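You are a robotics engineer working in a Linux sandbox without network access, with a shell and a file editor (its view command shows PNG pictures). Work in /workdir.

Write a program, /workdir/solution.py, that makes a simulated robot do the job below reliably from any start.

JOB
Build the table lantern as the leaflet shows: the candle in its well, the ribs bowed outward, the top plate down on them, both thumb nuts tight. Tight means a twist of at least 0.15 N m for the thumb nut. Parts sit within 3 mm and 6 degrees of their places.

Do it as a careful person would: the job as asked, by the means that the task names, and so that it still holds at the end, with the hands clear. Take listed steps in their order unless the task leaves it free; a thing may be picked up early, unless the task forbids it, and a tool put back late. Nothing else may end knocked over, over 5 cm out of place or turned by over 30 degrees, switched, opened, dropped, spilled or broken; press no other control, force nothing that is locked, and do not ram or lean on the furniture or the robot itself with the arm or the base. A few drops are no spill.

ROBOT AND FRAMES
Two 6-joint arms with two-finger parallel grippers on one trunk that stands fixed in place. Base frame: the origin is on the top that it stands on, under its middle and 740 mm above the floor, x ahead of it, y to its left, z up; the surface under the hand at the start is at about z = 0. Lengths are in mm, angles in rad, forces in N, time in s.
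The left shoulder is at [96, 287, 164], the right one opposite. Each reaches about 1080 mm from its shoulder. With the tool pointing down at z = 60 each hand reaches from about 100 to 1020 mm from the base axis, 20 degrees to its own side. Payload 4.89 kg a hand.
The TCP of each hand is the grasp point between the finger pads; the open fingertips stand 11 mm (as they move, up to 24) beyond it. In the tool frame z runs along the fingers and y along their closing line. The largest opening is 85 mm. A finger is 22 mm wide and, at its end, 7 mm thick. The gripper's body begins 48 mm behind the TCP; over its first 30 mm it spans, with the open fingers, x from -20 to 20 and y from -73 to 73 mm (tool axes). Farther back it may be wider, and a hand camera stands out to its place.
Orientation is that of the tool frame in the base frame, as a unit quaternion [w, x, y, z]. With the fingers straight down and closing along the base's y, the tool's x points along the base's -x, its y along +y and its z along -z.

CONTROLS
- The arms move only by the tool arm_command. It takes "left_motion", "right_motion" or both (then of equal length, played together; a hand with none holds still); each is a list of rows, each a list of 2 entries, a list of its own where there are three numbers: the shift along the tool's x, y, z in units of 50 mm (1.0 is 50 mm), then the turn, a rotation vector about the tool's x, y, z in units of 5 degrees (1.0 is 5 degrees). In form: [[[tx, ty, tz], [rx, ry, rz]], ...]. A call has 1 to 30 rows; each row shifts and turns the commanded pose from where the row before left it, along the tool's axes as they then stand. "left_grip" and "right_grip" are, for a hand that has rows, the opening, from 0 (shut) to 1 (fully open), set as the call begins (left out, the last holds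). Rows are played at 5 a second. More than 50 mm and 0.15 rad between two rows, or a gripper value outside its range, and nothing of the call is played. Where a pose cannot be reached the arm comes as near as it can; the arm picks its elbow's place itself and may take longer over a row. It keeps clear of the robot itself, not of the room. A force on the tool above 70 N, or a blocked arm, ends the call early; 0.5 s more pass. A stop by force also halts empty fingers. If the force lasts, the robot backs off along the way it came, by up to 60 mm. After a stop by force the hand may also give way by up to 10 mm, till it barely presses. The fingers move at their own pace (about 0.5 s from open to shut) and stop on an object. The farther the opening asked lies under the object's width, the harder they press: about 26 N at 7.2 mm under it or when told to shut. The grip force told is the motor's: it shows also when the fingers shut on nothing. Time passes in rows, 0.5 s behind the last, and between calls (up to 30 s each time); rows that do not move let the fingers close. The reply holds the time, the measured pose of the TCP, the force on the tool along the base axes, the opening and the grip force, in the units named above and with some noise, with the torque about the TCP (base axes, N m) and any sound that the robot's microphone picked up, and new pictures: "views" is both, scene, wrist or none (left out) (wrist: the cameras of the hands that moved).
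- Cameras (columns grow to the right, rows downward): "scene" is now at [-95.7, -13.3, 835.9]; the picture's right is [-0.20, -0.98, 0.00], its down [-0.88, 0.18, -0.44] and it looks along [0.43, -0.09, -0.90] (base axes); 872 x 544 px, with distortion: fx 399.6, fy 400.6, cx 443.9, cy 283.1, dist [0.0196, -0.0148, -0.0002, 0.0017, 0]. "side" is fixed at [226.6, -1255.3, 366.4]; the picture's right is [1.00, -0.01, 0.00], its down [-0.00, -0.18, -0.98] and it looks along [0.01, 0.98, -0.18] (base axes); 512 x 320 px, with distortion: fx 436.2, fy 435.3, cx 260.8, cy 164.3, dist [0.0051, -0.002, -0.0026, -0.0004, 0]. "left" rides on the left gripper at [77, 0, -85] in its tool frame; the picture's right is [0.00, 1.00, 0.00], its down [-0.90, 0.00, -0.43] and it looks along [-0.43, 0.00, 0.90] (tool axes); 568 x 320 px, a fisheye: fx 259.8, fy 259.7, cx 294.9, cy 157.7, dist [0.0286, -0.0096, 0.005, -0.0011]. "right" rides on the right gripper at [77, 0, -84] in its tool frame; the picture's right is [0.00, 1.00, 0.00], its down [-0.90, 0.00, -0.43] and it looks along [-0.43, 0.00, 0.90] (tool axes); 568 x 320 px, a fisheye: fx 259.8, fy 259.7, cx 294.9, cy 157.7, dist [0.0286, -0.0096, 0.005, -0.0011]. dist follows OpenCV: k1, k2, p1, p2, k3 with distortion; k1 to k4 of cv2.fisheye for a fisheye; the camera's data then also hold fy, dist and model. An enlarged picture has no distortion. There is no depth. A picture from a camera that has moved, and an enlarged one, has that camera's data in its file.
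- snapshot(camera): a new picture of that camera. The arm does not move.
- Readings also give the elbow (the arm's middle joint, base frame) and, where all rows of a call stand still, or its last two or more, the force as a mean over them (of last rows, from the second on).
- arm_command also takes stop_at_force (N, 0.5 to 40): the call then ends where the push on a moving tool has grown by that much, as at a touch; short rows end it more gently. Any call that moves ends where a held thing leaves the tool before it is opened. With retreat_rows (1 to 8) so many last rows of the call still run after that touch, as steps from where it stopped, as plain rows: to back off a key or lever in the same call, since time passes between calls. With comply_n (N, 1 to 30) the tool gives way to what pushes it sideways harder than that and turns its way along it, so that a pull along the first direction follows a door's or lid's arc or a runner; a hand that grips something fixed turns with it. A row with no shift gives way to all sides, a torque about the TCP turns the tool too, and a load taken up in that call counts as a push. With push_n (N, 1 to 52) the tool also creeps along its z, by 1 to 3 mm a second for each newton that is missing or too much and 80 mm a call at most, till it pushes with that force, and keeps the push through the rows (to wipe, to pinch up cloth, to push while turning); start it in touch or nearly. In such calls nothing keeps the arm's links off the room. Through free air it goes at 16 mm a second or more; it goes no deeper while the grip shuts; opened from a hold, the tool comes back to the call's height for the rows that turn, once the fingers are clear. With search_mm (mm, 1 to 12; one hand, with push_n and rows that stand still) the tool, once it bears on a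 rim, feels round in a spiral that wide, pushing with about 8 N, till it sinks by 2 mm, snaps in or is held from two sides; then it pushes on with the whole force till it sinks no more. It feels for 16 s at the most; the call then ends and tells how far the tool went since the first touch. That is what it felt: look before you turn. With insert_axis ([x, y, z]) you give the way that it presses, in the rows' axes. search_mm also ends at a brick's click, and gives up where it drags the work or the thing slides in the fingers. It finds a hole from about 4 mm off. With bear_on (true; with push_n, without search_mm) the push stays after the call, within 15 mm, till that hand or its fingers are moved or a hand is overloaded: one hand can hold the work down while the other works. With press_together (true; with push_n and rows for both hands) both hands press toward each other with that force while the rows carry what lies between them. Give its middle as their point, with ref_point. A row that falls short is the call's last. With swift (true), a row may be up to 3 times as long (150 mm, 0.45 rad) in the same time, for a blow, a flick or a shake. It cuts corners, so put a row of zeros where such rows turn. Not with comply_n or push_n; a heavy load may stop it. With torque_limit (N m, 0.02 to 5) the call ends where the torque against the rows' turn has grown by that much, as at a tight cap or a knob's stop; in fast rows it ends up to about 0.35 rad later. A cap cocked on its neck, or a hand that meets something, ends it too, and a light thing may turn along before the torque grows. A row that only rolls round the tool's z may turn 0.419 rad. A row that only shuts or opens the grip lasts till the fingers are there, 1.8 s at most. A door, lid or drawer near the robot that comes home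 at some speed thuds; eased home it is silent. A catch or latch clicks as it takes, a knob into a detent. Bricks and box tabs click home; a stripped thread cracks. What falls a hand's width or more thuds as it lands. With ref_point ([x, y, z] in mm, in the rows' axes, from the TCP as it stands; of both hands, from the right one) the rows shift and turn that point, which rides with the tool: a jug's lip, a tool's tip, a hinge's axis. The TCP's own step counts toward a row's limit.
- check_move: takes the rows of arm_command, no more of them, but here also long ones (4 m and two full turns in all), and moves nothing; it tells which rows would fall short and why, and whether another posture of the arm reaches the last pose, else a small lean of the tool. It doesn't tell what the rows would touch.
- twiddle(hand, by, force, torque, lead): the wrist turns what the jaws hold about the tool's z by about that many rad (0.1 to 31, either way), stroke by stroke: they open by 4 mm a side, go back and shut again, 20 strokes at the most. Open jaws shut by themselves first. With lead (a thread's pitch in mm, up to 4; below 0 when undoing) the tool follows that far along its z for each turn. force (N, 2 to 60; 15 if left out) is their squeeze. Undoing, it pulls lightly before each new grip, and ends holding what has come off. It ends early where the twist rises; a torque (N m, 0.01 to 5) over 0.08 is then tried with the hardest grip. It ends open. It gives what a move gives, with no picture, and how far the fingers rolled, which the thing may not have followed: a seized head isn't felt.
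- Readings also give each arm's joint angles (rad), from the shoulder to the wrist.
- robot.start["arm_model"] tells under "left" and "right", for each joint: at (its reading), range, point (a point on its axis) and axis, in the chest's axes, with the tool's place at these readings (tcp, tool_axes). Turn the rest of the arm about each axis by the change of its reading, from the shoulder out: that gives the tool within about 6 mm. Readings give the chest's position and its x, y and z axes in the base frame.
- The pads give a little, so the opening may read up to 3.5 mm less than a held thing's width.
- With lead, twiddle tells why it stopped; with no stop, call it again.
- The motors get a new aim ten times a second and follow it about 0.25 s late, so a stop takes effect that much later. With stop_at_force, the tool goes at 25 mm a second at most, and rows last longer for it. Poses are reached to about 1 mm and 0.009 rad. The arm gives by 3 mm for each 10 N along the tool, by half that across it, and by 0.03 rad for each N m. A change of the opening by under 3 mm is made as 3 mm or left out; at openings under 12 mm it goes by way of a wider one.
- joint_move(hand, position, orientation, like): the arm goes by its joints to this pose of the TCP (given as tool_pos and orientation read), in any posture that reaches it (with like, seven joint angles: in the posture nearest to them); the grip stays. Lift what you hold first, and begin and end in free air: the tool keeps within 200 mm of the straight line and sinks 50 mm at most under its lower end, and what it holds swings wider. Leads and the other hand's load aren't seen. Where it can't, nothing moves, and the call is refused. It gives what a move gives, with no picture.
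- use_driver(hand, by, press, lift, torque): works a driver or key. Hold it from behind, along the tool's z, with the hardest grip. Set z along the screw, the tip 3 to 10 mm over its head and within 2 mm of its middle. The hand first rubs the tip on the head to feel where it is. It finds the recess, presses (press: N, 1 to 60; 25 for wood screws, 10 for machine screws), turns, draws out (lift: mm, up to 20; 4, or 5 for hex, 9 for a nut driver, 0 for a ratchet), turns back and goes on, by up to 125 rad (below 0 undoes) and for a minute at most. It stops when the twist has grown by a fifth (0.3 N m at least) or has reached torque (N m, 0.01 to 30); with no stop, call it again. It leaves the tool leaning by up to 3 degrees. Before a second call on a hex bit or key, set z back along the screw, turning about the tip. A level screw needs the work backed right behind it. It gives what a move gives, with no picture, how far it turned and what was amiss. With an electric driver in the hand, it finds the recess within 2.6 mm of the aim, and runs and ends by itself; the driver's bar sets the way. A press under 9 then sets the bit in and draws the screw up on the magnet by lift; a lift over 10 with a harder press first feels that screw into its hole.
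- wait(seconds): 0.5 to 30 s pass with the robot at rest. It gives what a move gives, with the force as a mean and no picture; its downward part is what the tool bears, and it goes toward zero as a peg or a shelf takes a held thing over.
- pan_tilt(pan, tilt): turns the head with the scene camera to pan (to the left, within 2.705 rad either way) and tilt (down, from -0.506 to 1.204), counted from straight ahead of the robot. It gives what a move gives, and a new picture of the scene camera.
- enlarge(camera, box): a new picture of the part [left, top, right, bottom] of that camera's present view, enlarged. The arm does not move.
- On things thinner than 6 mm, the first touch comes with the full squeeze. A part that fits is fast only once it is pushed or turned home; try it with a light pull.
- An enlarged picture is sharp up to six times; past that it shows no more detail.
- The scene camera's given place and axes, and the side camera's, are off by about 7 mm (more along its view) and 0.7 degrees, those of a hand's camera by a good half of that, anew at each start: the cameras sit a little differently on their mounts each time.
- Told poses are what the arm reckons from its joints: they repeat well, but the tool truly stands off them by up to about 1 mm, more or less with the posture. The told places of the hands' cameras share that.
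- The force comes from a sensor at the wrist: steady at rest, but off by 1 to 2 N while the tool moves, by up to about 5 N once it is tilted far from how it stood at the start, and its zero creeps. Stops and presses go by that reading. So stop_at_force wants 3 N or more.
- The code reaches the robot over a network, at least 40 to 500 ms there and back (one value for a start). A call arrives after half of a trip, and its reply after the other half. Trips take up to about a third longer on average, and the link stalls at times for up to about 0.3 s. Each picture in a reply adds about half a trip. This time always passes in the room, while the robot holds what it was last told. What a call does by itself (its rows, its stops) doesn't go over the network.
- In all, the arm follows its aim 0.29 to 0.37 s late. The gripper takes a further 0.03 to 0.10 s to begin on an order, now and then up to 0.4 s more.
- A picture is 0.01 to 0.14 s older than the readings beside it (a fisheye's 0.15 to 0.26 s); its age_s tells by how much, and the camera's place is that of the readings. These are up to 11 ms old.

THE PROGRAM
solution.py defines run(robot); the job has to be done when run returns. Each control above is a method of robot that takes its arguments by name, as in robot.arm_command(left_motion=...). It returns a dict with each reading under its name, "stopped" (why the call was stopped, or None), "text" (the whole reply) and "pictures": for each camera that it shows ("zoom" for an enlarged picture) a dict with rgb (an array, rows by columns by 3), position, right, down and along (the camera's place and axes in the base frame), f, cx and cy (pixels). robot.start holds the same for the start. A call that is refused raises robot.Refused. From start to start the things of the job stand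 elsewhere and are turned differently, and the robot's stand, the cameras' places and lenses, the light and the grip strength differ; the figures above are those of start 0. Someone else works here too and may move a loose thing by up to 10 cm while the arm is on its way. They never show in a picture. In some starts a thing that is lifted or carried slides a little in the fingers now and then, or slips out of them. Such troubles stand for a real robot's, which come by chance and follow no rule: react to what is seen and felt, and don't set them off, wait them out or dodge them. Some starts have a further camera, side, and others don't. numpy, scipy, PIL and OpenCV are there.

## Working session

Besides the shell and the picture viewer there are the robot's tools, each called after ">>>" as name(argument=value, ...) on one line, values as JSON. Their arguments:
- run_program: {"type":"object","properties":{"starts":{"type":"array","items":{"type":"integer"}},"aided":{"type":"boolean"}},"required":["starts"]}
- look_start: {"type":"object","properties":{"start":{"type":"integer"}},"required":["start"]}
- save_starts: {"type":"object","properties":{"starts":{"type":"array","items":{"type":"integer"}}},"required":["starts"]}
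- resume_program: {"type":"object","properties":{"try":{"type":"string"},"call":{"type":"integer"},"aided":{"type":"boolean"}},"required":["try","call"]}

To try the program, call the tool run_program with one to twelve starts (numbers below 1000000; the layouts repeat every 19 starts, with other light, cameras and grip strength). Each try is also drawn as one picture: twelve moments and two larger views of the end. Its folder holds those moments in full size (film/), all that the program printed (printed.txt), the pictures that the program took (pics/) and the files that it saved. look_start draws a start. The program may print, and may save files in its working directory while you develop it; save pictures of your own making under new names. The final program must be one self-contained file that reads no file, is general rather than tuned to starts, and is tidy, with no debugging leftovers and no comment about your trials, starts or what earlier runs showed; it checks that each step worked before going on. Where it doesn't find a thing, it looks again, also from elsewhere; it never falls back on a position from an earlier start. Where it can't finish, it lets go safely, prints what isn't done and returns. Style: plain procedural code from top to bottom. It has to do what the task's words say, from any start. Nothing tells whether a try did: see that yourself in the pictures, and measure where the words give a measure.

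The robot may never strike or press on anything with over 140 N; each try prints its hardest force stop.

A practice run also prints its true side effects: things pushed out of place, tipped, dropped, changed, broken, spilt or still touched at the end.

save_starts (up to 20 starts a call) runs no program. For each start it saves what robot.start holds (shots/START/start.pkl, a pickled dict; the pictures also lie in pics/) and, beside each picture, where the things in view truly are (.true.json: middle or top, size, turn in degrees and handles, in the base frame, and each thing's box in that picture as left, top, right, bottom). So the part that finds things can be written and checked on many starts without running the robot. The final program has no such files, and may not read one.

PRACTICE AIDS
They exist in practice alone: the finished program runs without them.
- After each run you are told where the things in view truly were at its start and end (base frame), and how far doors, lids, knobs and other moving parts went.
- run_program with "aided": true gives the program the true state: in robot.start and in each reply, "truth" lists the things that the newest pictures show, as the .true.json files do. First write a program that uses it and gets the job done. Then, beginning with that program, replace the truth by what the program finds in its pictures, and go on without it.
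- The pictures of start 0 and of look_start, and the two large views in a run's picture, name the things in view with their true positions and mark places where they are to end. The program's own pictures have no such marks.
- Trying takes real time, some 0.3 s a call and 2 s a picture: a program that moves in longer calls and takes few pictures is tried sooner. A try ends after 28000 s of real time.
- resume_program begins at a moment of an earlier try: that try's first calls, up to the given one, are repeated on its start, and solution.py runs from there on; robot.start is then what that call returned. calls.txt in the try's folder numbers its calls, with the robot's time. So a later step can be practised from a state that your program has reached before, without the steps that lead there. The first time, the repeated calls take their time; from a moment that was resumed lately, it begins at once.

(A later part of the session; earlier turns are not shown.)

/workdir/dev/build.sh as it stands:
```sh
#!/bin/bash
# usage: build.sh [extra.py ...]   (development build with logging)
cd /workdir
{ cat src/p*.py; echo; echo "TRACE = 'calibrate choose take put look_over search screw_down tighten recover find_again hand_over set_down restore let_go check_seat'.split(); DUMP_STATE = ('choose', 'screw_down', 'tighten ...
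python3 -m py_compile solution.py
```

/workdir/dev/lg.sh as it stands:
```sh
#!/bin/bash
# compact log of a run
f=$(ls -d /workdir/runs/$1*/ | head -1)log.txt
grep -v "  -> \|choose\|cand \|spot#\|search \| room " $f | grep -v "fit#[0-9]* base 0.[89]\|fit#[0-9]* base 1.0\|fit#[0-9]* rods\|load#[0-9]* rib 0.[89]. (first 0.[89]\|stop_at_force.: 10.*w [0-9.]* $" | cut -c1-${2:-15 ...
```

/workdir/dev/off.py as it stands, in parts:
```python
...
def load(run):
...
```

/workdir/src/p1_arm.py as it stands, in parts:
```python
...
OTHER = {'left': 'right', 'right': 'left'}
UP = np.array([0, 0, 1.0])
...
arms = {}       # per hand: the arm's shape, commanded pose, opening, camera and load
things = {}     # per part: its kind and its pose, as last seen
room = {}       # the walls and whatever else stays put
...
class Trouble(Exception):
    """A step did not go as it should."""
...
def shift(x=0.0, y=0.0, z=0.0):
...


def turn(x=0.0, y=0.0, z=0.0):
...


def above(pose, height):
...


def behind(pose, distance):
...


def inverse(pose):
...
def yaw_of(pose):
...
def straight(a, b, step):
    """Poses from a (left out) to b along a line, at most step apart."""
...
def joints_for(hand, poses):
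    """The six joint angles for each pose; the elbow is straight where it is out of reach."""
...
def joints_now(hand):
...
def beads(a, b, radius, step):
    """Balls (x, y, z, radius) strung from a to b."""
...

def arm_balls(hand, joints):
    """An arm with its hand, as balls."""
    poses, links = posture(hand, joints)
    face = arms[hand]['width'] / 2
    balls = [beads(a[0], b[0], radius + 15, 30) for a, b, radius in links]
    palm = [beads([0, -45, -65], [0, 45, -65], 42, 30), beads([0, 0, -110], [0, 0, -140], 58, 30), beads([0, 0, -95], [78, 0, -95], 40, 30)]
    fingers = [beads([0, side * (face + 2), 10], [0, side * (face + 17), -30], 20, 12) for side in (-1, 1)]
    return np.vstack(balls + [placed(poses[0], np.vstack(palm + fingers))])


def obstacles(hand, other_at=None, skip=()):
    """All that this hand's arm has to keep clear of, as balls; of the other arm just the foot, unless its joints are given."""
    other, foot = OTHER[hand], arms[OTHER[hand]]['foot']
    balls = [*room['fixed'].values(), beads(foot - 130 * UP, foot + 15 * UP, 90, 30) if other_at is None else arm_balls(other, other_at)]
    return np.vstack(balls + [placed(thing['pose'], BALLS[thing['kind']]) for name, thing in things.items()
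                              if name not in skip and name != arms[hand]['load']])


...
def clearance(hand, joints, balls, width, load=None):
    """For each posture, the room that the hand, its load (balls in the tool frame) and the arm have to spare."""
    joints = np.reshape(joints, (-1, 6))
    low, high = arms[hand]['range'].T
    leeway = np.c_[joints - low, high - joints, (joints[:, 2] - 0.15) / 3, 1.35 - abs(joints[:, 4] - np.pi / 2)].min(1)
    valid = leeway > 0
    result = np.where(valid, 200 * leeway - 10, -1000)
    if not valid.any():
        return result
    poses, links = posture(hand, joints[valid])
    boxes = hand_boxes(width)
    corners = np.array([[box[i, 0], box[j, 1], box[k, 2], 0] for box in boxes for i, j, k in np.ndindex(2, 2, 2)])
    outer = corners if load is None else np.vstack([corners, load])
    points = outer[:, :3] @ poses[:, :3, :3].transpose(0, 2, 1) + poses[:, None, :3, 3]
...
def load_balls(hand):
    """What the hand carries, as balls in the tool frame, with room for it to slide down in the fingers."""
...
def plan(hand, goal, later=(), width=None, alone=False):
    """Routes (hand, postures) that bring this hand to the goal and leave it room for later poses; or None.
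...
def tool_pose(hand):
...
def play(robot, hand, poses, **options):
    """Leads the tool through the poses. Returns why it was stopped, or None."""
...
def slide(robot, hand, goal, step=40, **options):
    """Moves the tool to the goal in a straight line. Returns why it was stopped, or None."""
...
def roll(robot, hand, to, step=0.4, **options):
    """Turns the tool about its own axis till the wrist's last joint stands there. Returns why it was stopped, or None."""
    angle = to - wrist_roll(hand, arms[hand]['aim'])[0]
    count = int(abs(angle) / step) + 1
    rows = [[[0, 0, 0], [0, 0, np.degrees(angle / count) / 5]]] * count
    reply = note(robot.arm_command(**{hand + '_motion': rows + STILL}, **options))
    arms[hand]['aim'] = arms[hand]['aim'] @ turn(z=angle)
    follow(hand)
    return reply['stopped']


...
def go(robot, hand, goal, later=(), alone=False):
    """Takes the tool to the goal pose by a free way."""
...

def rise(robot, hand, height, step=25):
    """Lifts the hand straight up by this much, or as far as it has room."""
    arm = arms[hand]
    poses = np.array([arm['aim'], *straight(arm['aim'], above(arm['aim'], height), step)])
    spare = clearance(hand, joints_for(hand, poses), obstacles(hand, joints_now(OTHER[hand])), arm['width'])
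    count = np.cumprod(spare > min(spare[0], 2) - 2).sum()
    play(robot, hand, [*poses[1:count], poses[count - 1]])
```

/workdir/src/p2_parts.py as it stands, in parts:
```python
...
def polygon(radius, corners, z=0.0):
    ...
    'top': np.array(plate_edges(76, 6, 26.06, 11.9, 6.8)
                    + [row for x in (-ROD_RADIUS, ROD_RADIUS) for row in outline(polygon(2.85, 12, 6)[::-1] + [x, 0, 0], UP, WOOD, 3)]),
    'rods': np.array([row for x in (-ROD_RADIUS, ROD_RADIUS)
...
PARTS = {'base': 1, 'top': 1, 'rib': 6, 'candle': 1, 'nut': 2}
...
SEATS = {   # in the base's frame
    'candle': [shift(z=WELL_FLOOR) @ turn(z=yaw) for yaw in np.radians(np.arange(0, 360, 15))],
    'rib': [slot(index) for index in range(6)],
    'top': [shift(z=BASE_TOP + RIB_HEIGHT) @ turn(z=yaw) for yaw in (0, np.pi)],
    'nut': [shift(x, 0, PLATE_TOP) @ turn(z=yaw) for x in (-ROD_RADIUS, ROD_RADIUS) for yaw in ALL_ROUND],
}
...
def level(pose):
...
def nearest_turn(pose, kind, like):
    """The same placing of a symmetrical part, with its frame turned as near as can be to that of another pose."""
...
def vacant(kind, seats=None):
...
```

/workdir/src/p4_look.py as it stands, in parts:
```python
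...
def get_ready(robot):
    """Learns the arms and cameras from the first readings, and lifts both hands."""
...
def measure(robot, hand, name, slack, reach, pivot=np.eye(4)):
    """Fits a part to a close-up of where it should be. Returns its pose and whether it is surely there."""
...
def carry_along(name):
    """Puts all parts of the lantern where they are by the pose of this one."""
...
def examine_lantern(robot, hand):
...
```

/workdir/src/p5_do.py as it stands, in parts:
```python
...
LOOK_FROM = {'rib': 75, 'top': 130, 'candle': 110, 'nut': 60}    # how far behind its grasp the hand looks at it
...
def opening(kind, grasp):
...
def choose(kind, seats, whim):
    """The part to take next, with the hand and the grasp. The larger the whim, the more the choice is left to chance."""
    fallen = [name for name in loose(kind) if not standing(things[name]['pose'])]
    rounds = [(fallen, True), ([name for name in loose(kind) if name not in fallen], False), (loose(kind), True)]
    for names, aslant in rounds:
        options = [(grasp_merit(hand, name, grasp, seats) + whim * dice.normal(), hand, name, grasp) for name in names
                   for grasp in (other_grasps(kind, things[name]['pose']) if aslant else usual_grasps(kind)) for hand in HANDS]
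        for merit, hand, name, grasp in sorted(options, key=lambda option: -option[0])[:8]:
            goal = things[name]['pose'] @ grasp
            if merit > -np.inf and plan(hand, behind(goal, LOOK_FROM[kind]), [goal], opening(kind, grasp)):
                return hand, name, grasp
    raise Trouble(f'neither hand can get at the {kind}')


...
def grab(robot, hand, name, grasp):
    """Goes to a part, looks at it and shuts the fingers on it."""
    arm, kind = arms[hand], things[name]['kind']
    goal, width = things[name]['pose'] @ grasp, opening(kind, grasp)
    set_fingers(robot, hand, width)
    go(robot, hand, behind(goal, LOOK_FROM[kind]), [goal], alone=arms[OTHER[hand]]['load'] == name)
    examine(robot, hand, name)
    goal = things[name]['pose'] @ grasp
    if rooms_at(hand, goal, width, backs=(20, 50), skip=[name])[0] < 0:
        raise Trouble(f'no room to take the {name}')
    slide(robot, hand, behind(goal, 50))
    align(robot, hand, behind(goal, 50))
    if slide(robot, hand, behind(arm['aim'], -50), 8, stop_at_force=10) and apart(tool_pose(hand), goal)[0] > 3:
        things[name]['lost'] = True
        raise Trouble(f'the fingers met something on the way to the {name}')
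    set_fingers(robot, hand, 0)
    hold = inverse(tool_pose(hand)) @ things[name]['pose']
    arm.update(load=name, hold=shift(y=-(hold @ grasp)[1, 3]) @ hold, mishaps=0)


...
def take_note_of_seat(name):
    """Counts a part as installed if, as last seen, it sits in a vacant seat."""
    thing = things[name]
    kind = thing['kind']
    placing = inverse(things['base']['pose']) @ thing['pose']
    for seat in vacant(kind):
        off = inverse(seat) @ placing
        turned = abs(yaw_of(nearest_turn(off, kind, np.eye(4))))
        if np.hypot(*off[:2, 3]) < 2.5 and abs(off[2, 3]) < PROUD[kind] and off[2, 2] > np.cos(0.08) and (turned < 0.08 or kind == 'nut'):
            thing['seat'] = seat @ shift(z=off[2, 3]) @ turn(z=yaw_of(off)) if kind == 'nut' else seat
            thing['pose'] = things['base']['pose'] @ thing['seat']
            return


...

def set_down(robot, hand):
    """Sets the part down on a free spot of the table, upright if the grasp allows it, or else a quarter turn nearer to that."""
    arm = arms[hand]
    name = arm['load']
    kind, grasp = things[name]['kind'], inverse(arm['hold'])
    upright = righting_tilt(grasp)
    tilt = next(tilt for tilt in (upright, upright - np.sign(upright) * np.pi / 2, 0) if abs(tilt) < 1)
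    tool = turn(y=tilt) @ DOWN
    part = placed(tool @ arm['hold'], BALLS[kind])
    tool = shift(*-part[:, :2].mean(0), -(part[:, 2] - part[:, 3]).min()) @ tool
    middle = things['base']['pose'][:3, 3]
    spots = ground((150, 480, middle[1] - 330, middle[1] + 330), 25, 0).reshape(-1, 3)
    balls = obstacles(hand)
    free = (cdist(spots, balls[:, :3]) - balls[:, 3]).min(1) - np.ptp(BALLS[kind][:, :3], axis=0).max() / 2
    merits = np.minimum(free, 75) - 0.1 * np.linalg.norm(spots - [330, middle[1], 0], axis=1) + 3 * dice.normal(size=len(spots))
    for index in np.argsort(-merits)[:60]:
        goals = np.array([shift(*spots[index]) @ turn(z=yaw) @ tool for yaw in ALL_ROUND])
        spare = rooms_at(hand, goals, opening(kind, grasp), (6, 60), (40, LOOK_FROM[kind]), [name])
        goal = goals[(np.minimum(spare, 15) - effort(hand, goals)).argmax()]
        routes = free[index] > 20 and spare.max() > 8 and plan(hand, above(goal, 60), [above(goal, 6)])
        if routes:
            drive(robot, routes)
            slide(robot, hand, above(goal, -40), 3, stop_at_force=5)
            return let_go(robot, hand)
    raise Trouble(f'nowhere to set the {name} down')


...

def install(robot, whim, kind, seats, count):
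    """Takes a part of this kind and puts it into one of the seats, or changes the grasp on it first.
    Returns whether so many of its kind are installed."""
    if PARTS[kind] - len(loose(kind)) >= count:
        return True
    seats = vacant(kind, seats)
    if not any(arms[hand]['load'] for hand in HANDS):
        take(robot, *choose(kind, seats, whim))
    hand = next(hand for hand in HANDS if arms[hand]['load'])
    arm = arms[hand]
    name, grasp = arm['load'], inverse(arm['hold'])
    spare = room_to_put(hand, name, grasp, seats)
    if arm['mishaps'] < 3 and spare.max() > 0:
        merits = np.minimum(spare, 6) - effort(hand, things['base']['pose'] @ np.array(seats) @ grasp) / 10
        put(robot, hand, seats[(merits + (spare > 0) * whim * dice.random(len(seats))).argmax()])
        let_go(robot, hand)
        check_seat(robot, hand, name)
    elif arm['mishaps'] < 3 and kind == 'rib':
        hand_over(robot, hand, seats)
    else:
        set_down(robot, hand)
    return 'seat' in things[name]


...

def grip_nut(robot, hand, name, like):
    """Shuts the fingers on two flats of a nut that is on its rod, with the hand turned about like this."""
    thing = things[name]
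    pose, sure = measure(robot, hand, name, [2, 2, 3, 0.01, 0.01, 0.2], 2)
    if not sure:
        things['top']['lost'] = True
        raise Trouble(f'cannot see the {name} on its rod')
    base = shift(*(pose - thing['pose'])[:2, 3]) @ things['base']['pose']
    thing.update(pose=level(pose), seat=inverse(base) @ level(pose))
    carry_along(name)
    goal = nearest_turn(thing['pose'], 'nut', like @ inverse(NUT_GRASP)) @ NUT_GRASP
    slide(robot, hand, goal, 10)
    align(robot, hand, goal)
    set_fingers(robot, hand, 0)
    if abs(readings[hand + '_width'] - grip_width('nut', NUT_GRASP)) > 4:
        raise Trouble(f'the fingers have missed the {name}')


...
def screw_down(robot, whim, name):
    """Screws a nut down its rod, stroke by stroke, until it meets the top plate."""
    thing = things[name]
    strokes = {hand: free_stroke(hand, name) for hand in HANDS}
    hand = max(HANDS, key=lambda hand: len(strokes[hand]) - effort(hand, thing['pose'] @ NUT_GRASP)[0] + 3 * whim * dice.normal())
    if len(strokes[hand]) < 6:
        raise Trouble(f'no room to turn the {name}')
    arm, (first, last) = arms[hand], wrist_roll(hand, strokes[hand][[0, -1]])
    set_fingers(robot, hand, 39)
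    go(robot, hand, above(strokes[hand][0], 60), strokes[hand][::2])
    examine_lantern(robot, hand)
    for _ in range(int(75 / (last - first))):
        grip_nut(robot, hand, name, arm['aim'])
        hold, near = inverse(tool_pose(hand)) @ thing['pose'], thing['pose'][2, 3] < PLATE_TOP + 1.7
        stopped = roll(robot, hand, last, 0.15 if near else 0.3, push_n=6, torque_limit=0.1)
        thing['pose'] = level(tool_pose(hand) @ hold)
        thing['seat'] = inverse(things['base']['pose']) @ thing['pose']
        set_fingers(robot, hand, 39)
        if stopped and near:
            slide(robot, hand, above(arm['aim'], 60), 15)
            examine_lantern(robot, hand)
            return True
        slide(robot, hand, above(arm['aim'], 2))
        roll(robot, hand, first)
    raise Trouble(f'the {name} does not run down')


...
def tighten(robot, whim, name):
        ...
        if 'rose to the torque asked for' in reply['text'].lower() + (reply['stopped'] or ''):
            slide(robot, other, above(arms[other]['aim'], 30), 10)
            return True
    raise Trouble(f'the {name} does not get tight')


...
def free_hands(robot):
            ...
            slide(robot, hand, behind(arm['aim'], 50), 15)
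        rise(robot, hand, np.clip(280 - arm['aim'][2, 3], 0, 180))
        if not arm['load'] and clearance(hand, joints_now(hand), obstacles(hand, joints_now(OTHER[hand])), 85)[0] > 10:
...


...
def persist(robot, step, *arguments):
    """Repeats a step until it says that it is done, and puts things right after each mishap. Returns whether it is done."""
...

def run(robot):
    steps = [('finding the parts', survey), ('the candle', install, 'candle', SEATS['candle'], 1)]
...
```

View /workdir/tmp/a.png

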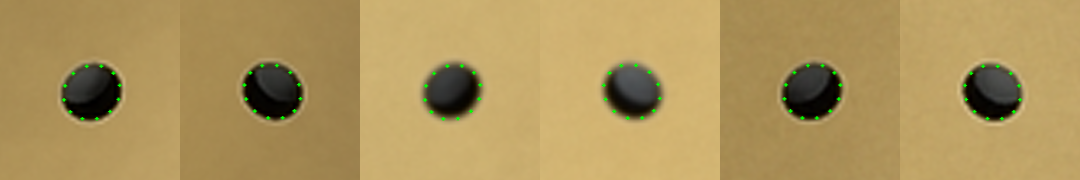

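```bash
cd /workdir; rm -rf src_035; cp -r src src_035; cat > tmp/ed.py <<'E'
import re
def sub(f, a, b, n=1):
    s = open('src/' + f).read()
    assert s.count(a) >= 1, (f, a)
    assert n == 0 or s.count(a) == n, (f, a, s.count(a))
    open('src/' + f, 'w').write(s.replace(a, b))
def between(f, start, end, new):
    s = open('src/' + f).read()
    i = s.index(start); j = s.index(end, i) if end else len(s)
    open('src/' + f, 'w').write(s[:i] + new + s[j:])
E
cat > tmp/e1.py <<'E'
exec(open('tmp/ed.py').read())
sub('p2_parts.py', 'polygon(2.85, 12, 6)', 'polygon(3, 12, 6)')
sub('p1_arm.py', "count = int(abs(angle) / step) + 1\n", "count = min(int(abs(angle) / step) + 1, 29)\n")
sub('p1_arm.py', """    low, high = arms[hand]['range'].T
    leeway = np.c_[joints - low, high - joints, (joints[:, 2] - 0.15) / 3, 1.35 - abs(joints[:, 4] - np.pi / 2)].min(1)
""", """    arm, (_, lean, elbow, pitch, swing, _) = arms[hand], joints.T
    out = arm['upper'] * np.sin(lean) + arm['fore'] * np.sin(lean + elbow) + arm['wrist'] * np.cos(lean + elbow - pitch)
    # How far the joints are from their stops, and from the postures in which the arm could flip over.
    leeway = np.c_[joints - arm['range'][:, 0], arm['range'][:, 1] - joints,
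                   (elbow - 0.15) / 3, 1.35 - abs(swing - np.pi / 2), (out - 40) / 400].min(1)
""")
sub('p1_arm.py', "balls = [beads(a[0], b[0], radius + 15, 30) for a, b, radius in links]",
    "balls = [foot_balls(hand)] + [beads(a[0], b[0], radius + 15, 30) for a, b, radius in links[1:]]")
sub('p1_arm.py', '''def arm_balls(hand, joints):''', '''def foot_balls(hand):
    return beads(arms[hand]['foot'] - 130 * UP, arms[hand]['foot'] + 15 * UP, 98, 30)


def arm_balls(hand, joints):''')
sub('p1_arm.py', """    other, foot = OTHER[hand], arms[OTHER[hand]]['foot']
    balls = [*room['fixed'].values(), beads(foot - 130 * UP, foot + 15 * UP, 90, 30) if other_at is None else arm_balls(other, other_at)]
""", """    balls = [*room['fixed'].values(), foot_balls(OTHER[hand]) if other_at is None else arm_balls(OTHER[hand], other_at)]
""")
between('p1_arm.py', 'def rise(', None, '''def rise(robot, hand, height):
    """Lifts the hand to this height, or as far as it has room. Where it is hemmed in, it steps aside."""
    arm, balls = arms[hand], obstacles(hand, joints_now(OTHER[hand]))
    for attempt in range(3):
        if arm['aim'][2, 3] > height - 10:
            return
        steps = [shift(*aside) @ arm['aim'] for aside in polygon(20, 12)]
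        spare = clearance(hand, joints_for(hand, steps), balls, arm['width'], load_balls(hand))
        if attempt and spare.max() > 3:
            slide(robot, hand, steps[spare.argmax()], 10)
        poses = np.array([arm['aim'], *straight(arm['aim'], above(arm['aim'], height - arm['aim'][2, 3]), 25)])
        spare = clearance(hand, joints_for(hand, poses), balls, arm['width'])
        count = np.cumprod(spare > min(spare[0], 2) - 2).sum()
        play(robot, hand, [*poses[1:count], poses[count - 1]])


''')
sub('p5_do.py', "rise(robot, hand, np.clip(280 - arm['aim'][2, 3], 0, 180))", "rise(robot, hand, min(arm['aim'][2, 3] + 180, 280))")
sub('p5_do.py', "plan(hand, behind(goal, LOOK_FROM[kind]), [goal], opening(kind, grasp))", "plan(hand, behind(goal, LOOK_FROM[kind]), [goal, above(goal, 60)], opening(kind, grasp))")
sub('p5_do.py', "go(robot, hand, behind(goal, LOOK_FROM[kind]), [goal], alone=arms[OTHER[hand]]['load'] == name)",
   "passed = arms[OTHER[hand]]['load'] == name\n    go(robot, hand, behind(goal, LOOK_FROM[kind]), [goal] if passed else [goal, above(goal, 60)], alone=passed)")
between('p5_do.py', 'def install(', "    if not any(arms[hand]['load']", '''def install(robot, whim, kind):
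    """Takes a part of this kind and puts it into a vacant seat, or changes the grasp on it first."""
    seats = vacant(kind, SEATS[kind][:3] if kind == 'rib' else None) or vacant(kind)   # the ribs of one side come first
''')
sub('p5_do.py', "        set_down(robot, hand)\n    return 'seat' in things[name]\n", "        set_down(robot, hand)\n")
between('p5_do.py', 'def grip_nut(', "    goal = nearest_turn(thing['pose'], 'nut'", '''def note_nut(name, pose):
    """Takes the height and the turn of a nut on its rod from this pose."""
    thing = things[name]
    placing = inverse(things['base']['pose']) @ pose
    thing['seat'] = shift(*thing['seat'][:2, 3], placing[2, 3]) @ turn(z=yaw_of(placing))
    thing['pose'] = things['base']['pose'] @ thing['seat']


def grip_nut(robot, hand, name, like):
    """Shuts the fingers on two flats of a nut that is on its rod, with the hand turned about like this."""
    thing = things[name]
    pose, sure = measure(robot, hand, name, [2, 2, 3, 0.01, 0.01, 0.2], 2)
    if not sure:
        things['top']['lost'] = True
        things[name] = dict(kind='nut', pose=thing['pose'], lost=True)
        raise Trouble(f'cannot see the {name} on its rod')
    note_nut(name, pose)
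    thing['pose'] = level(pose)
    carry_along(name)
''')
sub('p5_do.py', """        thing['pose'] = level(tool_pose(hand) @ hold)
        thing['seat'] = inverse(things['base']['pose']) @ thing['pose']
""", """        note_nut(name, tool_pose(hand) @ hold)
""")
sub('p5_do.py', """            slide(robot, hand, above(arm['aim'], 60), 15)
            examine_lantern(robot, hand)
            return True
""", """            thing['down'] = True
            slide(robot, hand, above(arm['aim'], 60), 15)
            return examine_lantern(robot, hand)
""")
sub('p5_do.py', """            slide(robot, other, above(arms[other]['aim'], 30), 10)
            return True
""", """            things[name]['tight'] = True
            slide(robot, other, above(arms[other]['aim'], 30), 10)
            return
""")
sub('p5_do.py', """            thing['seat'] = seat @ shift(z=off[2, 3]) @ turn(z=yaw_of(off)) if kind == 'nut' else seat
            thing['pose'] = things['base']['pose'] @ thing['seat']
""", """            thing['seat'] = seat @ shift(z=off[2, 3]) @ turn(z=yaw_of(off)) if kind == 'nut' else seat
            thing['pose'] = things['base']['pose'] @ thing['seat']
""")
between('p5_do.py', 'def run(robot)', None, '''def to_do():
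    """The steps that are left, in the leaflet's order: words for each, its function and what it deals with."""
    seated = [thing['kind'] for thing in things.values() if 'seat' in thing]
    steps = [(f'putting a {kind} in its place', install, kind)
             for kind in ('candle', 'rib', 'top', 'nut') for _ in range(PARTS[kind] - seated.count(kind))]
    for words, step, mark in (('screwing down', screw_down, 'down'), ('tightening', tighten, 'tight')):
        steps += [(f'{words} {name}', step, name) for name in ('nut 1', 'nut 2') if mark not in things.get(name, {})]
    return steps


def make_headway(robot, whim, left):
    """Does the next step, unless fewer than so many are left. Returns whether that is so by then."""
    if len(to_do()) >= left:
        _, step, subject = to_do()[0]
        step(robot, whim, subject)
    return len(to_do()) < left


def run(robot):
    get_ready(robot)
    going = persist(robot, survey)
    while going and to_do():
        going = persist(robot, make_headway, len(to_do()))
    persist(robot, clear_away)
    print('Not done: ' + ', '.join(step[0] for step in to_do()) if to_do() else 'The lantern is built.')
''')
E
python3 tmp/e1.py && dev/build.sh && tail -5 src/p1_arm.py && head -3 src/p2_parts.py
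```

```text
        spare = clearance(hand, joints_for(hand, poses), balls, arm['width'])
        count = np.cumprod(spare > min(spare[0], 2) - 2).sum()
        play(robot, hand, [*poses[1:count], poses[count - 1]])


# ---------------------------------------------------------------- the parts, each in its own frame

ROD_RADIUS, ROD_TOP, SLOT_RADIUS, BASE_TOP, WELL_FLOOR = 54.0, 156.0, 48.0, 18.0, 6.0
```

>>> run_program(starts=[129,130], aided=true)

```text
start 129: the program ran to its end; ended at 1062 s after 514 calls; force stops 0; side effects: none; picture: runs/041_start129/film.png
truly, at the start (base frame, mm): lantern base middle [288.0, 65.0, 78.0], turned -80.0 degrees; electric candle middle [326.0, 463.0, 35.0], turned -47.0 degrees; lantern rib middle [320.0, 277.0, 75.0], turned 90.0 degrees; lantern rib middle [365.0, 277.0, 75.0], turned 90.0 degrees; lantern rib middle [410.0, 277.0, 75.0], turned 90.0 degrees; lantern rib middle [320.0, -77.0, 75.0], turned -90.0 degrees; lantern rib middle [365.0, -77.0, 75.0], turned -90.0 degrees; lantern rib middle [410.0, -77.0, 75.0], turned -90.0 degrees; top plate middle [299.0, -206.0, 24.0], turned 99.0 degrees; thumb nut middle [216.0, 239.0, 8.0], turned 119.0 degrees; thumb nut middle [398.0, 333.0, 8.0], turned -10.0 degrees; leaflet middle [620.0, 45.0, 133.0], turned -91.0 degrees; axle cap middle [390.0, -420.0, 9.0], turned -90.0 degrees; green gear middle [405.0, -505.0, 10.0], turned 180.0 degrees; axle cap middle [330.0, -425.0, 9.0], turned -90.0 degrees
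truly, at the end (base frame, mm): lantern base middle [278.0, 75.0, 78.0], turned -77.0 degrees; electric candle middle [278.0, 76.0, 41.0], turned -124.0 degrees; lantern rib middle [331.0, 88.0, 75.0], turned 13.0 degrees; lantern rib middle [315.0, 35.0, 75.0], turned -47.0 degrees; lantern rib middle [294.0, 127.0, 75.0], turned 73.0 degrees; lantern rib middle [262.0, 23.0, 75.0], turned -107.0 degrees; lantern rib middle [225.0, 63.0, 75.0], turned -167.0 degrees; lantern rib middle [241.0, 115.0, 75.0], turned 133.0 degrees; top plate middle [278.0, 75.0, 162.0], turned 103.0 degrees; thumb nut middle [266.0, 128.0, 151.0], turned 103.0 degrees; thumb nut middle [290.0, 22.0, 151.0], turned -72.0 degrees; leaflet middle [620.0, 45.0, 133.0], turned -91.0 degrees
cannot see the nut 1 on its rod
cannot see the nut 1 on its rod
The lantern is built.

start 130: the program ran to its end; ended at 1120 s after 595 calls; force stops 0; side effects: none; picture: runs/041_start130/film.png
truly, at the start (base frame, mm): lantern base middle [345.0, 123.0, 78.0], turned 119.0 degrees; electric candle middle [154.0, 214.0, 35.0], turned 117.0 degrees; lantern rib middle [270.0, 327.0, 75.0], turned 90.0 degrees; lantern rib middle [315.0, 327.0, 75.0], turned 90.0 degrees; lantern rib middle [360.0, 327.0, 75.0], turned 90.0 degrees; lantern rib middle [270.0, -27.0, 75.0], turned -90.0 degrees; lantern rib middle [315.0, -27.0, 75.0], turned -90.0 degrees; lantern rib middle [360.0, -27.0, 75.0], turned -90.0 degrees; top plate middle [337.0, -241.0, 24.0], turned 71.0 degrees; thumb nut middle [310.0, 399.0, 8.0], turned 136.0 degrees; thumb nut middle [364.0, 382.0, 8.0], turned -104.0 degrees; axle cap middle [340.0, -370.0, 9.0], turned -90.0 degrees; green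 gear middle [355.0, -455.0, 10.0], turned 180.0 degrees; axle cap middle [280.0, -375.0, 9.0], turned -90.0 degrees; blue gear middle [265.0, -460.0, 10.0], turned 110.0 degrees; leaflet middle [581.0, 161.0, 133.0], turned -91.0 degrees
truly, at the end (base frame, mm): lantern base middle [347.0, 125.0, 78.0], turned 117.0 degrees; electric candle middle [348.0, 125.0, 41.0], turned 129.0 degrees; lantern rib middle [298.0, 101.0, 75.0], turned -153.0 degrees; lantern rib middle [396.0, 150.0, 75.0], turned 27.0 degrees; lantern rib middle [301.0, 155.0, 75.0], turned 146.0 degrees; lantern rib middle [344.0, 71.0, 75.0], turned -94.0 degrees; lantern rib middle [350.0, 180.0, 75.0], turned 87.0 degrees; lantern rib middle [392.0, 96.0, 75.0], turned -33.0 degrees; top plate middle [347.0, 126.0, 162.0], turned 117.0 degrees; thumb nut middle [323.0, 174.0, 151.0], turned 73.0 degrees; thumb nut middle [371.0, 77.0, 151.0], turned -104.0 degrees; leaflet middle [581.0, 161.0, 133.0], turned -91.0 degrees
the rib 2 has slipped out of the fingers
the hands cannot meet to pass the rib 2
the hands cannot meet to pass the rib 2
the hands cannot meet to pass the rib 2
the rib 2 is not where it was
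the top has slipped out of the fingers
The lantern is built.
```

View /workdir/runs/041_start129/film.png

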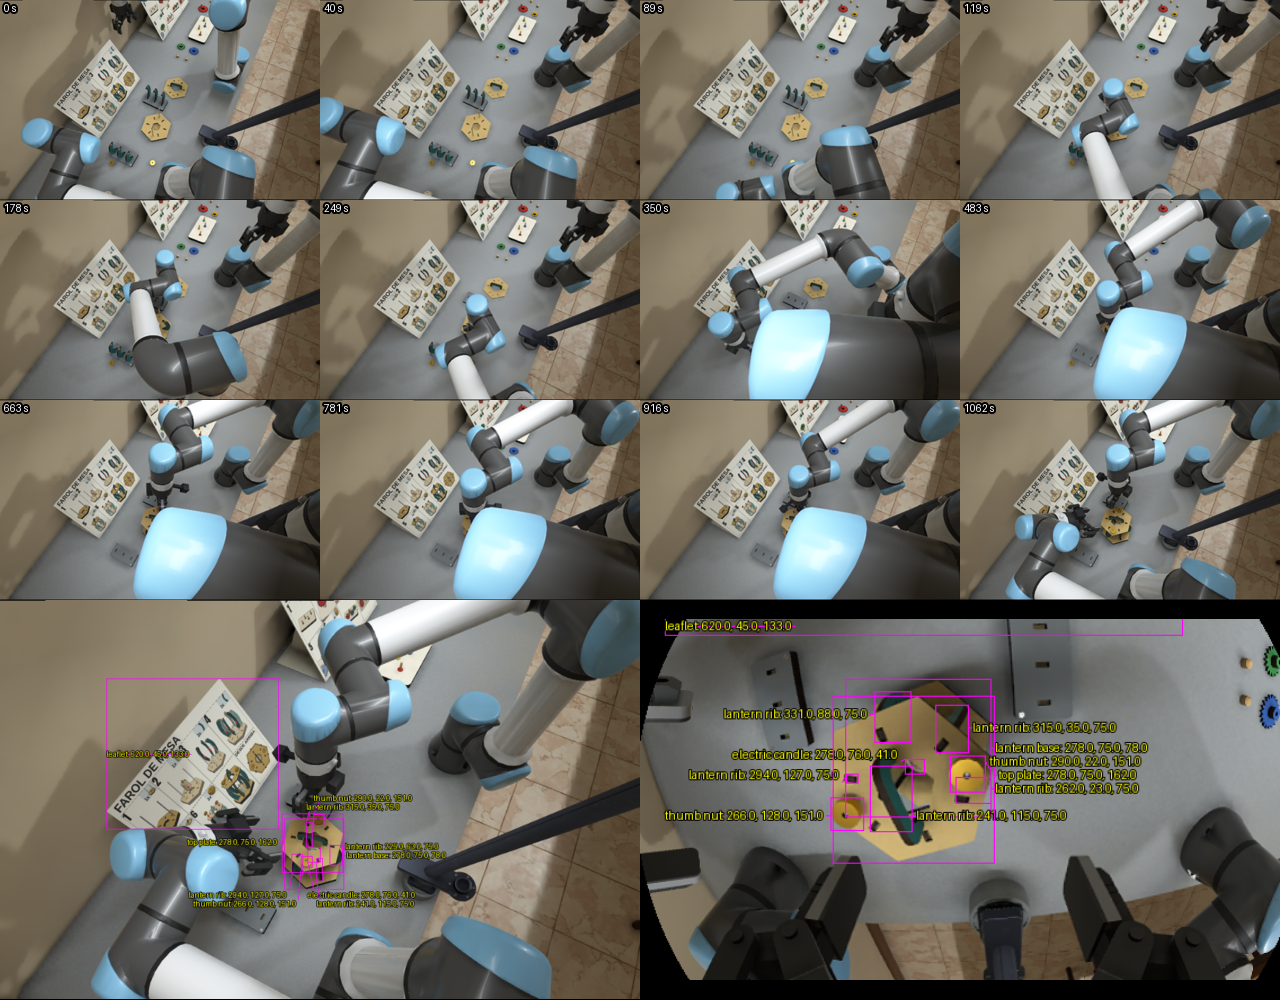

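```bash
cd /workdir; dev/lg.sh 041_start129 230 | awk '/screw_down/{f=1} f' | awk '/fit#.* nut/{n++; if(n%3!=1) next} {print}' | cut -c1-230
```

```text
 295  523 screw_down  0 nut 1
 298  531  fit#123 top 0.88 (287.2 64.0 138.2|99.6 t0.0) [0.02 0.16 0.16] [-0.    0.04 -0.02]
 299  531  fit#124 nut 0.74 (278.1 117.5 148.9|-21.3 t0.0) [-0.16  0.22 -0.38] [ 0.   -0.04  0.01]
 303  538  arm_command {'push_n': 6, 'torque_limit': 0.1} [278.6, 117.9, 174.7] roll 2.859 F [0.9, -0.1, -0.6] [-1.3, -1.9, 7.1] T 0.03 40.0 
 307  552  fit#127 nut 0.74 (276.1 118.1 148.2|26.7 t0.1) [-1.48  1.46  0.48] [-0.06 -0.05  0.57]
 315  564  arm_command {'push_n': 6, 'torque_limit': 0.1} [276.4, 119.1, 175.2] roll 2.861 F [0.8, -0.2, -1.0] [-1.9, 1.4, 6.4] T 0.04 39.6 
 319  576  fit#130 nut 0.76 (276.3 118.5 147.4|86.2 t0.0) [ 0.35 -0.1  -0.03] [ 0.01  0.02 -0.29]
 322  580  arm_command {'push_n': 6, 'torque_limit': 0.1} [276.4, 118.8, 174.0] roll 2.845 F [0.7, -0.1, -0.2] [-0.2, -1.2, 3.1] T 0.02 40.1 
 326  593  fit#133 nut 0.77 (276.3 118.9 146.8|147.7 t0.1) [ 0.17 -0.35  0.09] [0.04 0.04 0.11]
 329  597  arm_command {'push_n': 6, 'torque_limit': 0.1} [276.9, 119.0, 172.6] roll 2.85 F [0.8, -0.3, -1.2] [-0.8, -2.0, 6.3] T 0.02 39.7 
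 333  611  fit#136 nut 0.74 (276.1 119.2 146.2|-153.6 t0.0) [ 0.02 -0.38  0.53] [ 0.03  0.02 -0.08]
 336  616  arm_command {'push_n': 6, 'torque_limit': 0.1} [276.2, 119.0, 172.6] roll 2.848 F [0.7, -0.4, -1.1] [-1.5, -1.2, 6.3] T 0.04 40.2 
 340  630  fit#139 nut 0.78 (276.2 119.2 145.4|-93.0 t0.0) [-0.02  0.06  0.14] [ 0.02 -0.    0.58]
 343  634  arm_command {'push_n': 6, 'torque_limit': 0.1} [276.3, 119.6, 171.3] roll 2.85 F [0.7, -0.3, -0.7] [-1.3, -0.6, 4.2] T 0.04 40.1 
 347  648  fit#142 nut 0.04 (275.3 119.3 145.9|-33.3 t0.0) [-0.77 -0.35  1.38] [ 0.01 -0.02  0.03]
 347  648  fit#145 nut 0.25 (272.8 122.2 148.6|-17.3 t0.1) [-3.17  2.51  2.54] [-0.03 -0.06 -4.07]
 347  648  TROUBLE cannot see the nut 1 on its rod
 347  648 recover 
 350  655  find_again  top
 350  655   look_over  [285.19  65.98 138.22] 330 [3.67 4.19 4.71]
 352  657   look_over  [285.19  65.98 138.22] 330 [5.76 0.   0.52]
 354  663   look_over  [285.19  65.98 138.22] 330 [1.57 2.09 2.62]
 356  667  find_again  nut 1
 356  667   look_over  [276.17 119.22   0.  ] 300 [5.76 0.   0.52]
 358  671   look_over  [276.17 119.22   0.  ] 300 [1.57 2.09 2.62]
 360  674   look_over  [276.17 119.22   0.  ] 300 [3.67 4.19 4.71]
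 362  679   sift#6 3 0.55(270 122 156 t179)
 362  679   look_over  [270.64 122.43 156.02] 298.01 [4.71 5.24 5.76]
 365  691   look_over  [270.64 122.43 156.02] 298.01 [0.52 1.05 1.57]
 367  695   look_over  [270.64 122.43 156.02] 298.01 [2.62 3.14 3.67]
 369  700   sift#7 3 0.92(270 123 153 t43)
 369  700   made out#146 nut 1 0.73 (270.0 121.8 144.9|0.4 t0.0) axis [-0. -0.  1.]
 369  700 screw_down  0 nut 1
 372  710  fit#147 top 0.87 (281.3 69.0 138.3|102.5 t0.0) [0.13 0.6  0.1 ] [0.   0.04 0.08]
 373  710  fit#150 nut 0.73 (270.0 121.9 144.9|30.2 t0.0) [ 0.33  0.06 -0.03] [0.   0.01 9.67]
 379  719  arm_command {'push_n': 6, 'torque_limit': 0.1} [269.5, 121.9, 170.6] roll 2.85 F [0.2, -0.5, -0.5] [-0.3, -0.8, 6.8] T 0.09 39.9 
 383  734  fit#153 nut 0.05 (269.3 122.4 144.2|77.5 t0.0) [0.36 0.69 0.58] [-0.02  0.    0.08]
 383  734  TROUBLE cannot see the nut 1 on its rod
 383  734 recover 
 386  740  find_again  top
 386  740   look_over  [281.6   69.18 138.33] 330 [1.05 1.57 2.09]
 388  744   look_over  [281.6   69.18 138.33] 330 [3.14 3.67 4.19]
 390  747   look_over  [281.6   69.18 138.33] 330 [5.24 5.76 0.  ]
 392  754  find_again  nut 1
 392  754   look_over  [269.94 121.9    0.  ] 300 [3.67 4.19 4.71]
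 394  759   look_over  [269.94 121.9    0.  ] 300 [5.76 0.   0.52]
 396  762   look_over  [269.94 121.9    0.  ] 300 [1.57 2.09 2.62]
 398  767   sift#9 3 0.53(264 122 156 t179)
 398  767   look_over  [264.44 122.65 156.01] 298.00 [3.67 4.19 4.71]
 400  775   look_over  [264.44 122.65 156.01] 298.00 [5.76 0.   0.52]
 402  781   look_over  [264.44 122.65 156.01] 298.00 [1.57 2.09 2.62]
 404  785   sift#10 3 0.85(263 126 155 t55)
 404  785   made out#155 nut 1 0.81 (263.4 124.5 144.6|-88.4 t0.0) axis [-0.  0.  1.]
 404  785 screw_down  1 nut 1
 407  797  fit#156 top 0.82 (276.5 72.6 138.5|104.6 t0.1) [-0.02  0.61  0.14] [ 0.03  0.05 -0.1 ]
 408  797  fit#158 nut 0.71 (263.4 124.8 144.6|-87.9 t0.0) [ 0.22  0.42 -0.15] [ 0.01 -0.02 -9.35]
 411  803  arm_command {'push_n': 6, 'torque_limit': 0.1} [263.5, 125.5, 171.9] roll -2.327 F [0.5, -0.4, -0.7] [-0.2, -0.8, 0.5] T -0.08 40.3 stopped in row 3 (right hand): the torque grew by the amount asked; the commanded pose 
 414  808  fit#160 top 0.88 (276.2 73.0 138.6|104.4 t0.1) [0.65 0.57 0.12] [ 0.07  0.07 -0.18]
 414  808 screw_down  0 nut 2
 417  812  fit#161 top 0.80 (276.4 73.0 138.0|104.3 t0.1) [-0.08 -0.15 -0.6 ] [ 0.03  0.05 -0.07]
 418  812  fit#163 nut 0.81 (289.8 20.5 149.3|-14.8 t0.0) [ 0.05 -0.09  0.25] [-0.02 -0.04 -9.15]
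 423  821  arm_command {'push_n': 6, 'torque_limit': 0.1} [290.4, 20.3, 175.3] roll 2.847 F [0.5, -0.3, -0.3] [-0.6, -1.5, 5.1] T 0.04 39.3 
 427  833  fit#166 nut 0.70 (290.2 20.4 148.6|18.5 t0.0) [ 0.3  -0.36 -0.25] [  0.01   0.02 -10.08]
 430  838  arm_command {'push_n': 6, 'torque_limit': 0.1} [289.9, 20.0, 175.1] roll 2.847 F [0.7, -0.7, -0.5] [-1.2, -1.4, 4.3] T 0.05 39.5 
 434  850  fit#169 nut 0.72 (289.9 20.4 147.8|78.2 t0.0) [ 0.04  0.34 -0.05] [ 0.    0.03 -9.98]
 437  855  arm_command {'push_n': 6, 'torque_limit': 0.1} [289.8, 20.4, 173.9] roll 2.843 F [0.3, -0.5, -0.2] [-1.1, -1.9, 4.7] T 0.04 39.2 
 441  867  fit#172 nut 0.73 (289.9 20.6 147.0|138.9 t0.0) [ 0.08 -0.18 -0.09] [ 0.01  0.02 -9.78]
 446  874  arm_command {'push_n': 6, 'torque_limit': 0.1} [289.9, 20.3, 173.8] roll 2.847 F [0.5, -0.8, -0.4] [-1.2, -1.9, 6.6] T 0.05 39.5 
 450  888  fit#175 nut 0.68 (289.8 20.7 146.3|-161.0 t0.0) [ 0.1  -0.13 -0.16] [ 0.01  0.01 -9.6 ]
 453  893  arm_command {'push_n': 6, 'torque_limit': 0.1} [290.0, 20.9, 172.4] roll 2.847 F [0.6, -0.8, -0.3] [-2.2, -2.6, 7.2] T 0.04 39.9 
 457  905  fit#178 nut 0.68 (290.0 21.0 145.8|-100.6 t0.0) [-0.31  0.16  0.12] [ 0.02 -0.02 -9.44]
 460  909  arm_command {'push_n': 6, 'torque_limit': 0.1} [289.9, 20.8, 173.1] roll 2.848 F [0.6, -0.4, 0.0] [-0.7, -1.6, 6.4] T 0.04 39.4 
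 464  921  fit#181 nut 0.66 (289.8 21.3 145.0|-41.1 t0.0) [-0.27  0.27 -0.13] [ 0.02 -0.02 -9.65]
 467  926  arm_command {'push_n': 6, 'torque_limit': 0.1} [290.0, 21.3, 171.5] roll 2.841 F [0.5, -0.8, -0.5] [-1.6, -2.2, 6.5] T 0.07 40.2 
 471  941  fit#184 nut 0.66 (289.9 21.5 144.3|19.2 t0.0) [ 0.1   0.08 -0.03] [-0.   0.  -9.8]
 474  945  arm_command {'push_n': 6, 'torque_limit': 0.1} [289.8, 21.7, 170.7] roll -1.227 F [0.5, -0.8, -0.6] [0.4, -0.3, -0.1] T -0.05 39.9 stopped in row 8 (right hand): the torque grew by the amount asked; the commanded pose i
 477  952  fit#186 top 0.90 (276.8 73.5 137.9|104.0 t0.1) [-0.37 -0.19 -0.1 ] [ 0.06  0.02 -0.33]
 477  952 tighten  0 nut 1
 483  968  fit#187 top 0.91 (277.4 74.2 137.9|104.2 t0.0) [ 0.54 -0.69  0.06] [-0.02  0.02  0.25]
 485  976  play right {'stop_at_force': 5} (228.2 20.6 168.3|-119.6 t42.8) short [-0.56  0.2  14.7 ] F [-1.8, -0.6, 1.3] w 0.0 stopped in row 12 (right hand): the force on the tool changed by as much as was asked; the commanded po
 487  978  fit#189 nut 0.72 (264.0 126.5 144.3|-94.7 t0.0) [-0.03 -0.03  0.24] [ 0.03 -0.01 -8.94]
 490  982  twiddle {'hand': 'left', 'by': 1.5, 'lead': 0.8, 'torque': 0.24, 'force': 60} [264.4, 126.7, 171.2] roll -1.494 F [0.9, -0.1, 0.2] [-0.3, 1.5, 10.3] T -0.01 0.0 fingers rolled: 0.506|strokes: 2|stopped: the twist at the
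 493 1002 tighten  0 nut 2
 499 1018  fit#191 top 0.94 (277.4 74.4 137.9|104.0 t0.1) [ 0.14 -0.09 -0.04] [ 0.08  0.01 -0.28]
 501 1026  play left {'stop_at_force': 5} (324.9 128.1 169.1|60.4 t42.8) short [-0.3   0.65 15.44] F [0.0, -2.5, -1.3] w 0.0 stopped in row 11 (left hand): the force on the tool changed by as much as was asked; the commanded pose 
 503 1028  fit#193 nut 0.67 (290.6 22.3 143.7|-39.1 t0.0) [-0.03  0.39 -0.36] [ 0.   -0.01 -0.89]
 506 1033  twiddle {'hand': 'right', 'by': 1.5, 'lead': 0.8, 'torque': 0.24, 'force': 60} [290.9, 22.4, 171.4] roll -2.231 F [0.7, -2.5, 10.6] [0.0, -0.3, -0.6] T 0.03 0.1 fingers rolled: 0.454|strokes: 2|stopped: the twist at the
 514 1062 end; real 1536 cpu 82
```

```bash
cd /workdir; cat > tmp/q.py <<'E'
import pickle, glob, numpy as np
L = pickle.load(open('runs/041_start129/log.pkl','rb'))
T = L['truth']
for c in list(range(300,312))+list(range(340,349))+list(range(376,385)):
    print(c, [(t['centre'], t['yaw'], t['tilt']) for t in T.get(c,[]) if t['name'] in ('top plate',) or (t['name']=='thumb nut' and t['centre'][1]>80)])
E
python3 tmp/q.py; sed -n '340,349p' runs/041_start129/calls.txt | cut -c1-330; ls runs/041_start129
```

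```text
300 [([287.0, 64.0, 162.0], 100.0, 0), ([278.0, 118.0, 156.0], 99.0, 0)]
301 [([287.0, 64.0, 162.0], 100.0, 0), ([278.0, 118.0, 156.0], 99.0, 0)]
302 [([287.0, 64.0, 162.0], 100.0, 0), ([278.0, 117.0, 156.0], 99.0, 0)]
303 [([287.0, 64.0, 162.0], 100.0, 0), ([278.0, 118.0, 155.0], 146.0, 0)]
304 [([286.0, 65.0, 162.0], 101.0, 0), ([276.0, 118.0, 155.0], 147.0, 0)]
305 [([286.0, 65.0, 162.0], 101.0, 0), ([276.0, 118.0, 155.0], 147.0, 0)]
306 [([286.0, 65.0, 162.0], 101.0, 0), ([276.0, 118.0, 155.0], 147.0, 0)]
307 [([286.0, 65.0, 162.0], 101.0, 0), ([276.0, 118.0, 155.0], 147.0, 0)]
308 [([286.0, 65.0, 162.0], 101.0, 0), ([276.0, 118.0, 155.0], 147.0, 0)]
309 [([286.0, 65.0, 162.0], 101.0, 0), ([276.0, 118.0, 155.0], 147.0, 0)]
310 [([286.0, 65.0, 162.0], 101.0, 0), ([276.0, 118.0, 155.0], 147.0, 0)]
311 [([286.0, 65.0, 162.0], 101.0, 0), ([276.0, 118.0, 155.0], 147.0, 0)]
340 [([286.0, 66.0, 162.0], 100.0, 0), ([276.0, 120.0, 153.0], 27.0, 0)]
341 [([286.0, 66.0, 162.0], 100.0, 0), ([276.0, 120.0, 153.0], 27.0, 0)]
342 [([285.0, 66.0, 162.0], 100.0, 0), ([276.0, 120.0, 153.0], 27.0, 0)]
343 [([285.0, 67.0, 162.0], 100.0, 0), ([276.0, 120.0, 152.0], 87.0, 0)]
344 [([281.0, 69.0, 162.0], 103.0, 0), ([270.0, 122.0, 152.0], 89.0, 0)]
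345 [([281.0, 69.0, 162.0], 103.0, 0), ([270.0, 122.0, 152.0], 89.0, 0)]
346 [([281.0, 69.0, 162.0], 103.0, 0), ([270.0, 122.0, 152.0], 91.0, 0)]
347 [([281.0, 69.0, 162.0], 103.0, 0), ([270.0, 122.0, 152.0], 91.0, 0)]
348 [([281.0, 69.0, 162.0], 103.0, 0), ([270.0, 122.0, 152.0], 91.0, 0)]
376 [([281.0, 69.0, 162.0], 103.0, 0), ([270.0, 122.0, 152.0], 91.0, 0)]
377 [([281.0, 69.0, 162.0], 103.0, 0), ([270.0, 122.0, 152.0], 91.0, 0)]
378 [([281.0, 70.0, 162.0], 102.0, 0), ([270.0, 123.0, 152.0], 90.0, 0)]
379 [([280.0, 71.0, 162.0], 102.0, 1), ([270.0, 123.0, 151.0], 148.0, 0)]
380 [([276.0, 73.0, 162.0], 105.0, 1), ([263.0, 125.0, 151.0], 150.0, 0)]
381 [([276.0, 73.0, 162.0], 105.0, 0), ([263.0, 125.0, 151.0], 150.0, 0)]
382 [([276.0, 73.0, 162.0], 105.0, 0), ([263.0, 125.0, 151.0], 152.0, 0)]
383 [([276.0, 73.0, 162.0], 105.0, 0), ([263.0, 125.0, 151.0], 152.0, 0)]
384 [([276.0, 73.0, 162.0], 105.0, 0), ([263.0, 125.0, 151.0], 152.0, 0)]
340 629.9 s enlarge
341 632.3 s arm_command
342 633.9 s arm_command
343 640.9 s arm_command
344 642.9 s arm_command
345 644.3 s arm_command
346 648.3 s arm_command
347 648.7 s enlarge
348 650.9 s arm_command
349 653.2 s arm_command
calls.txt
film
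film.png
log.pkl
log.txt
pics
printed.txt
solution.py
```

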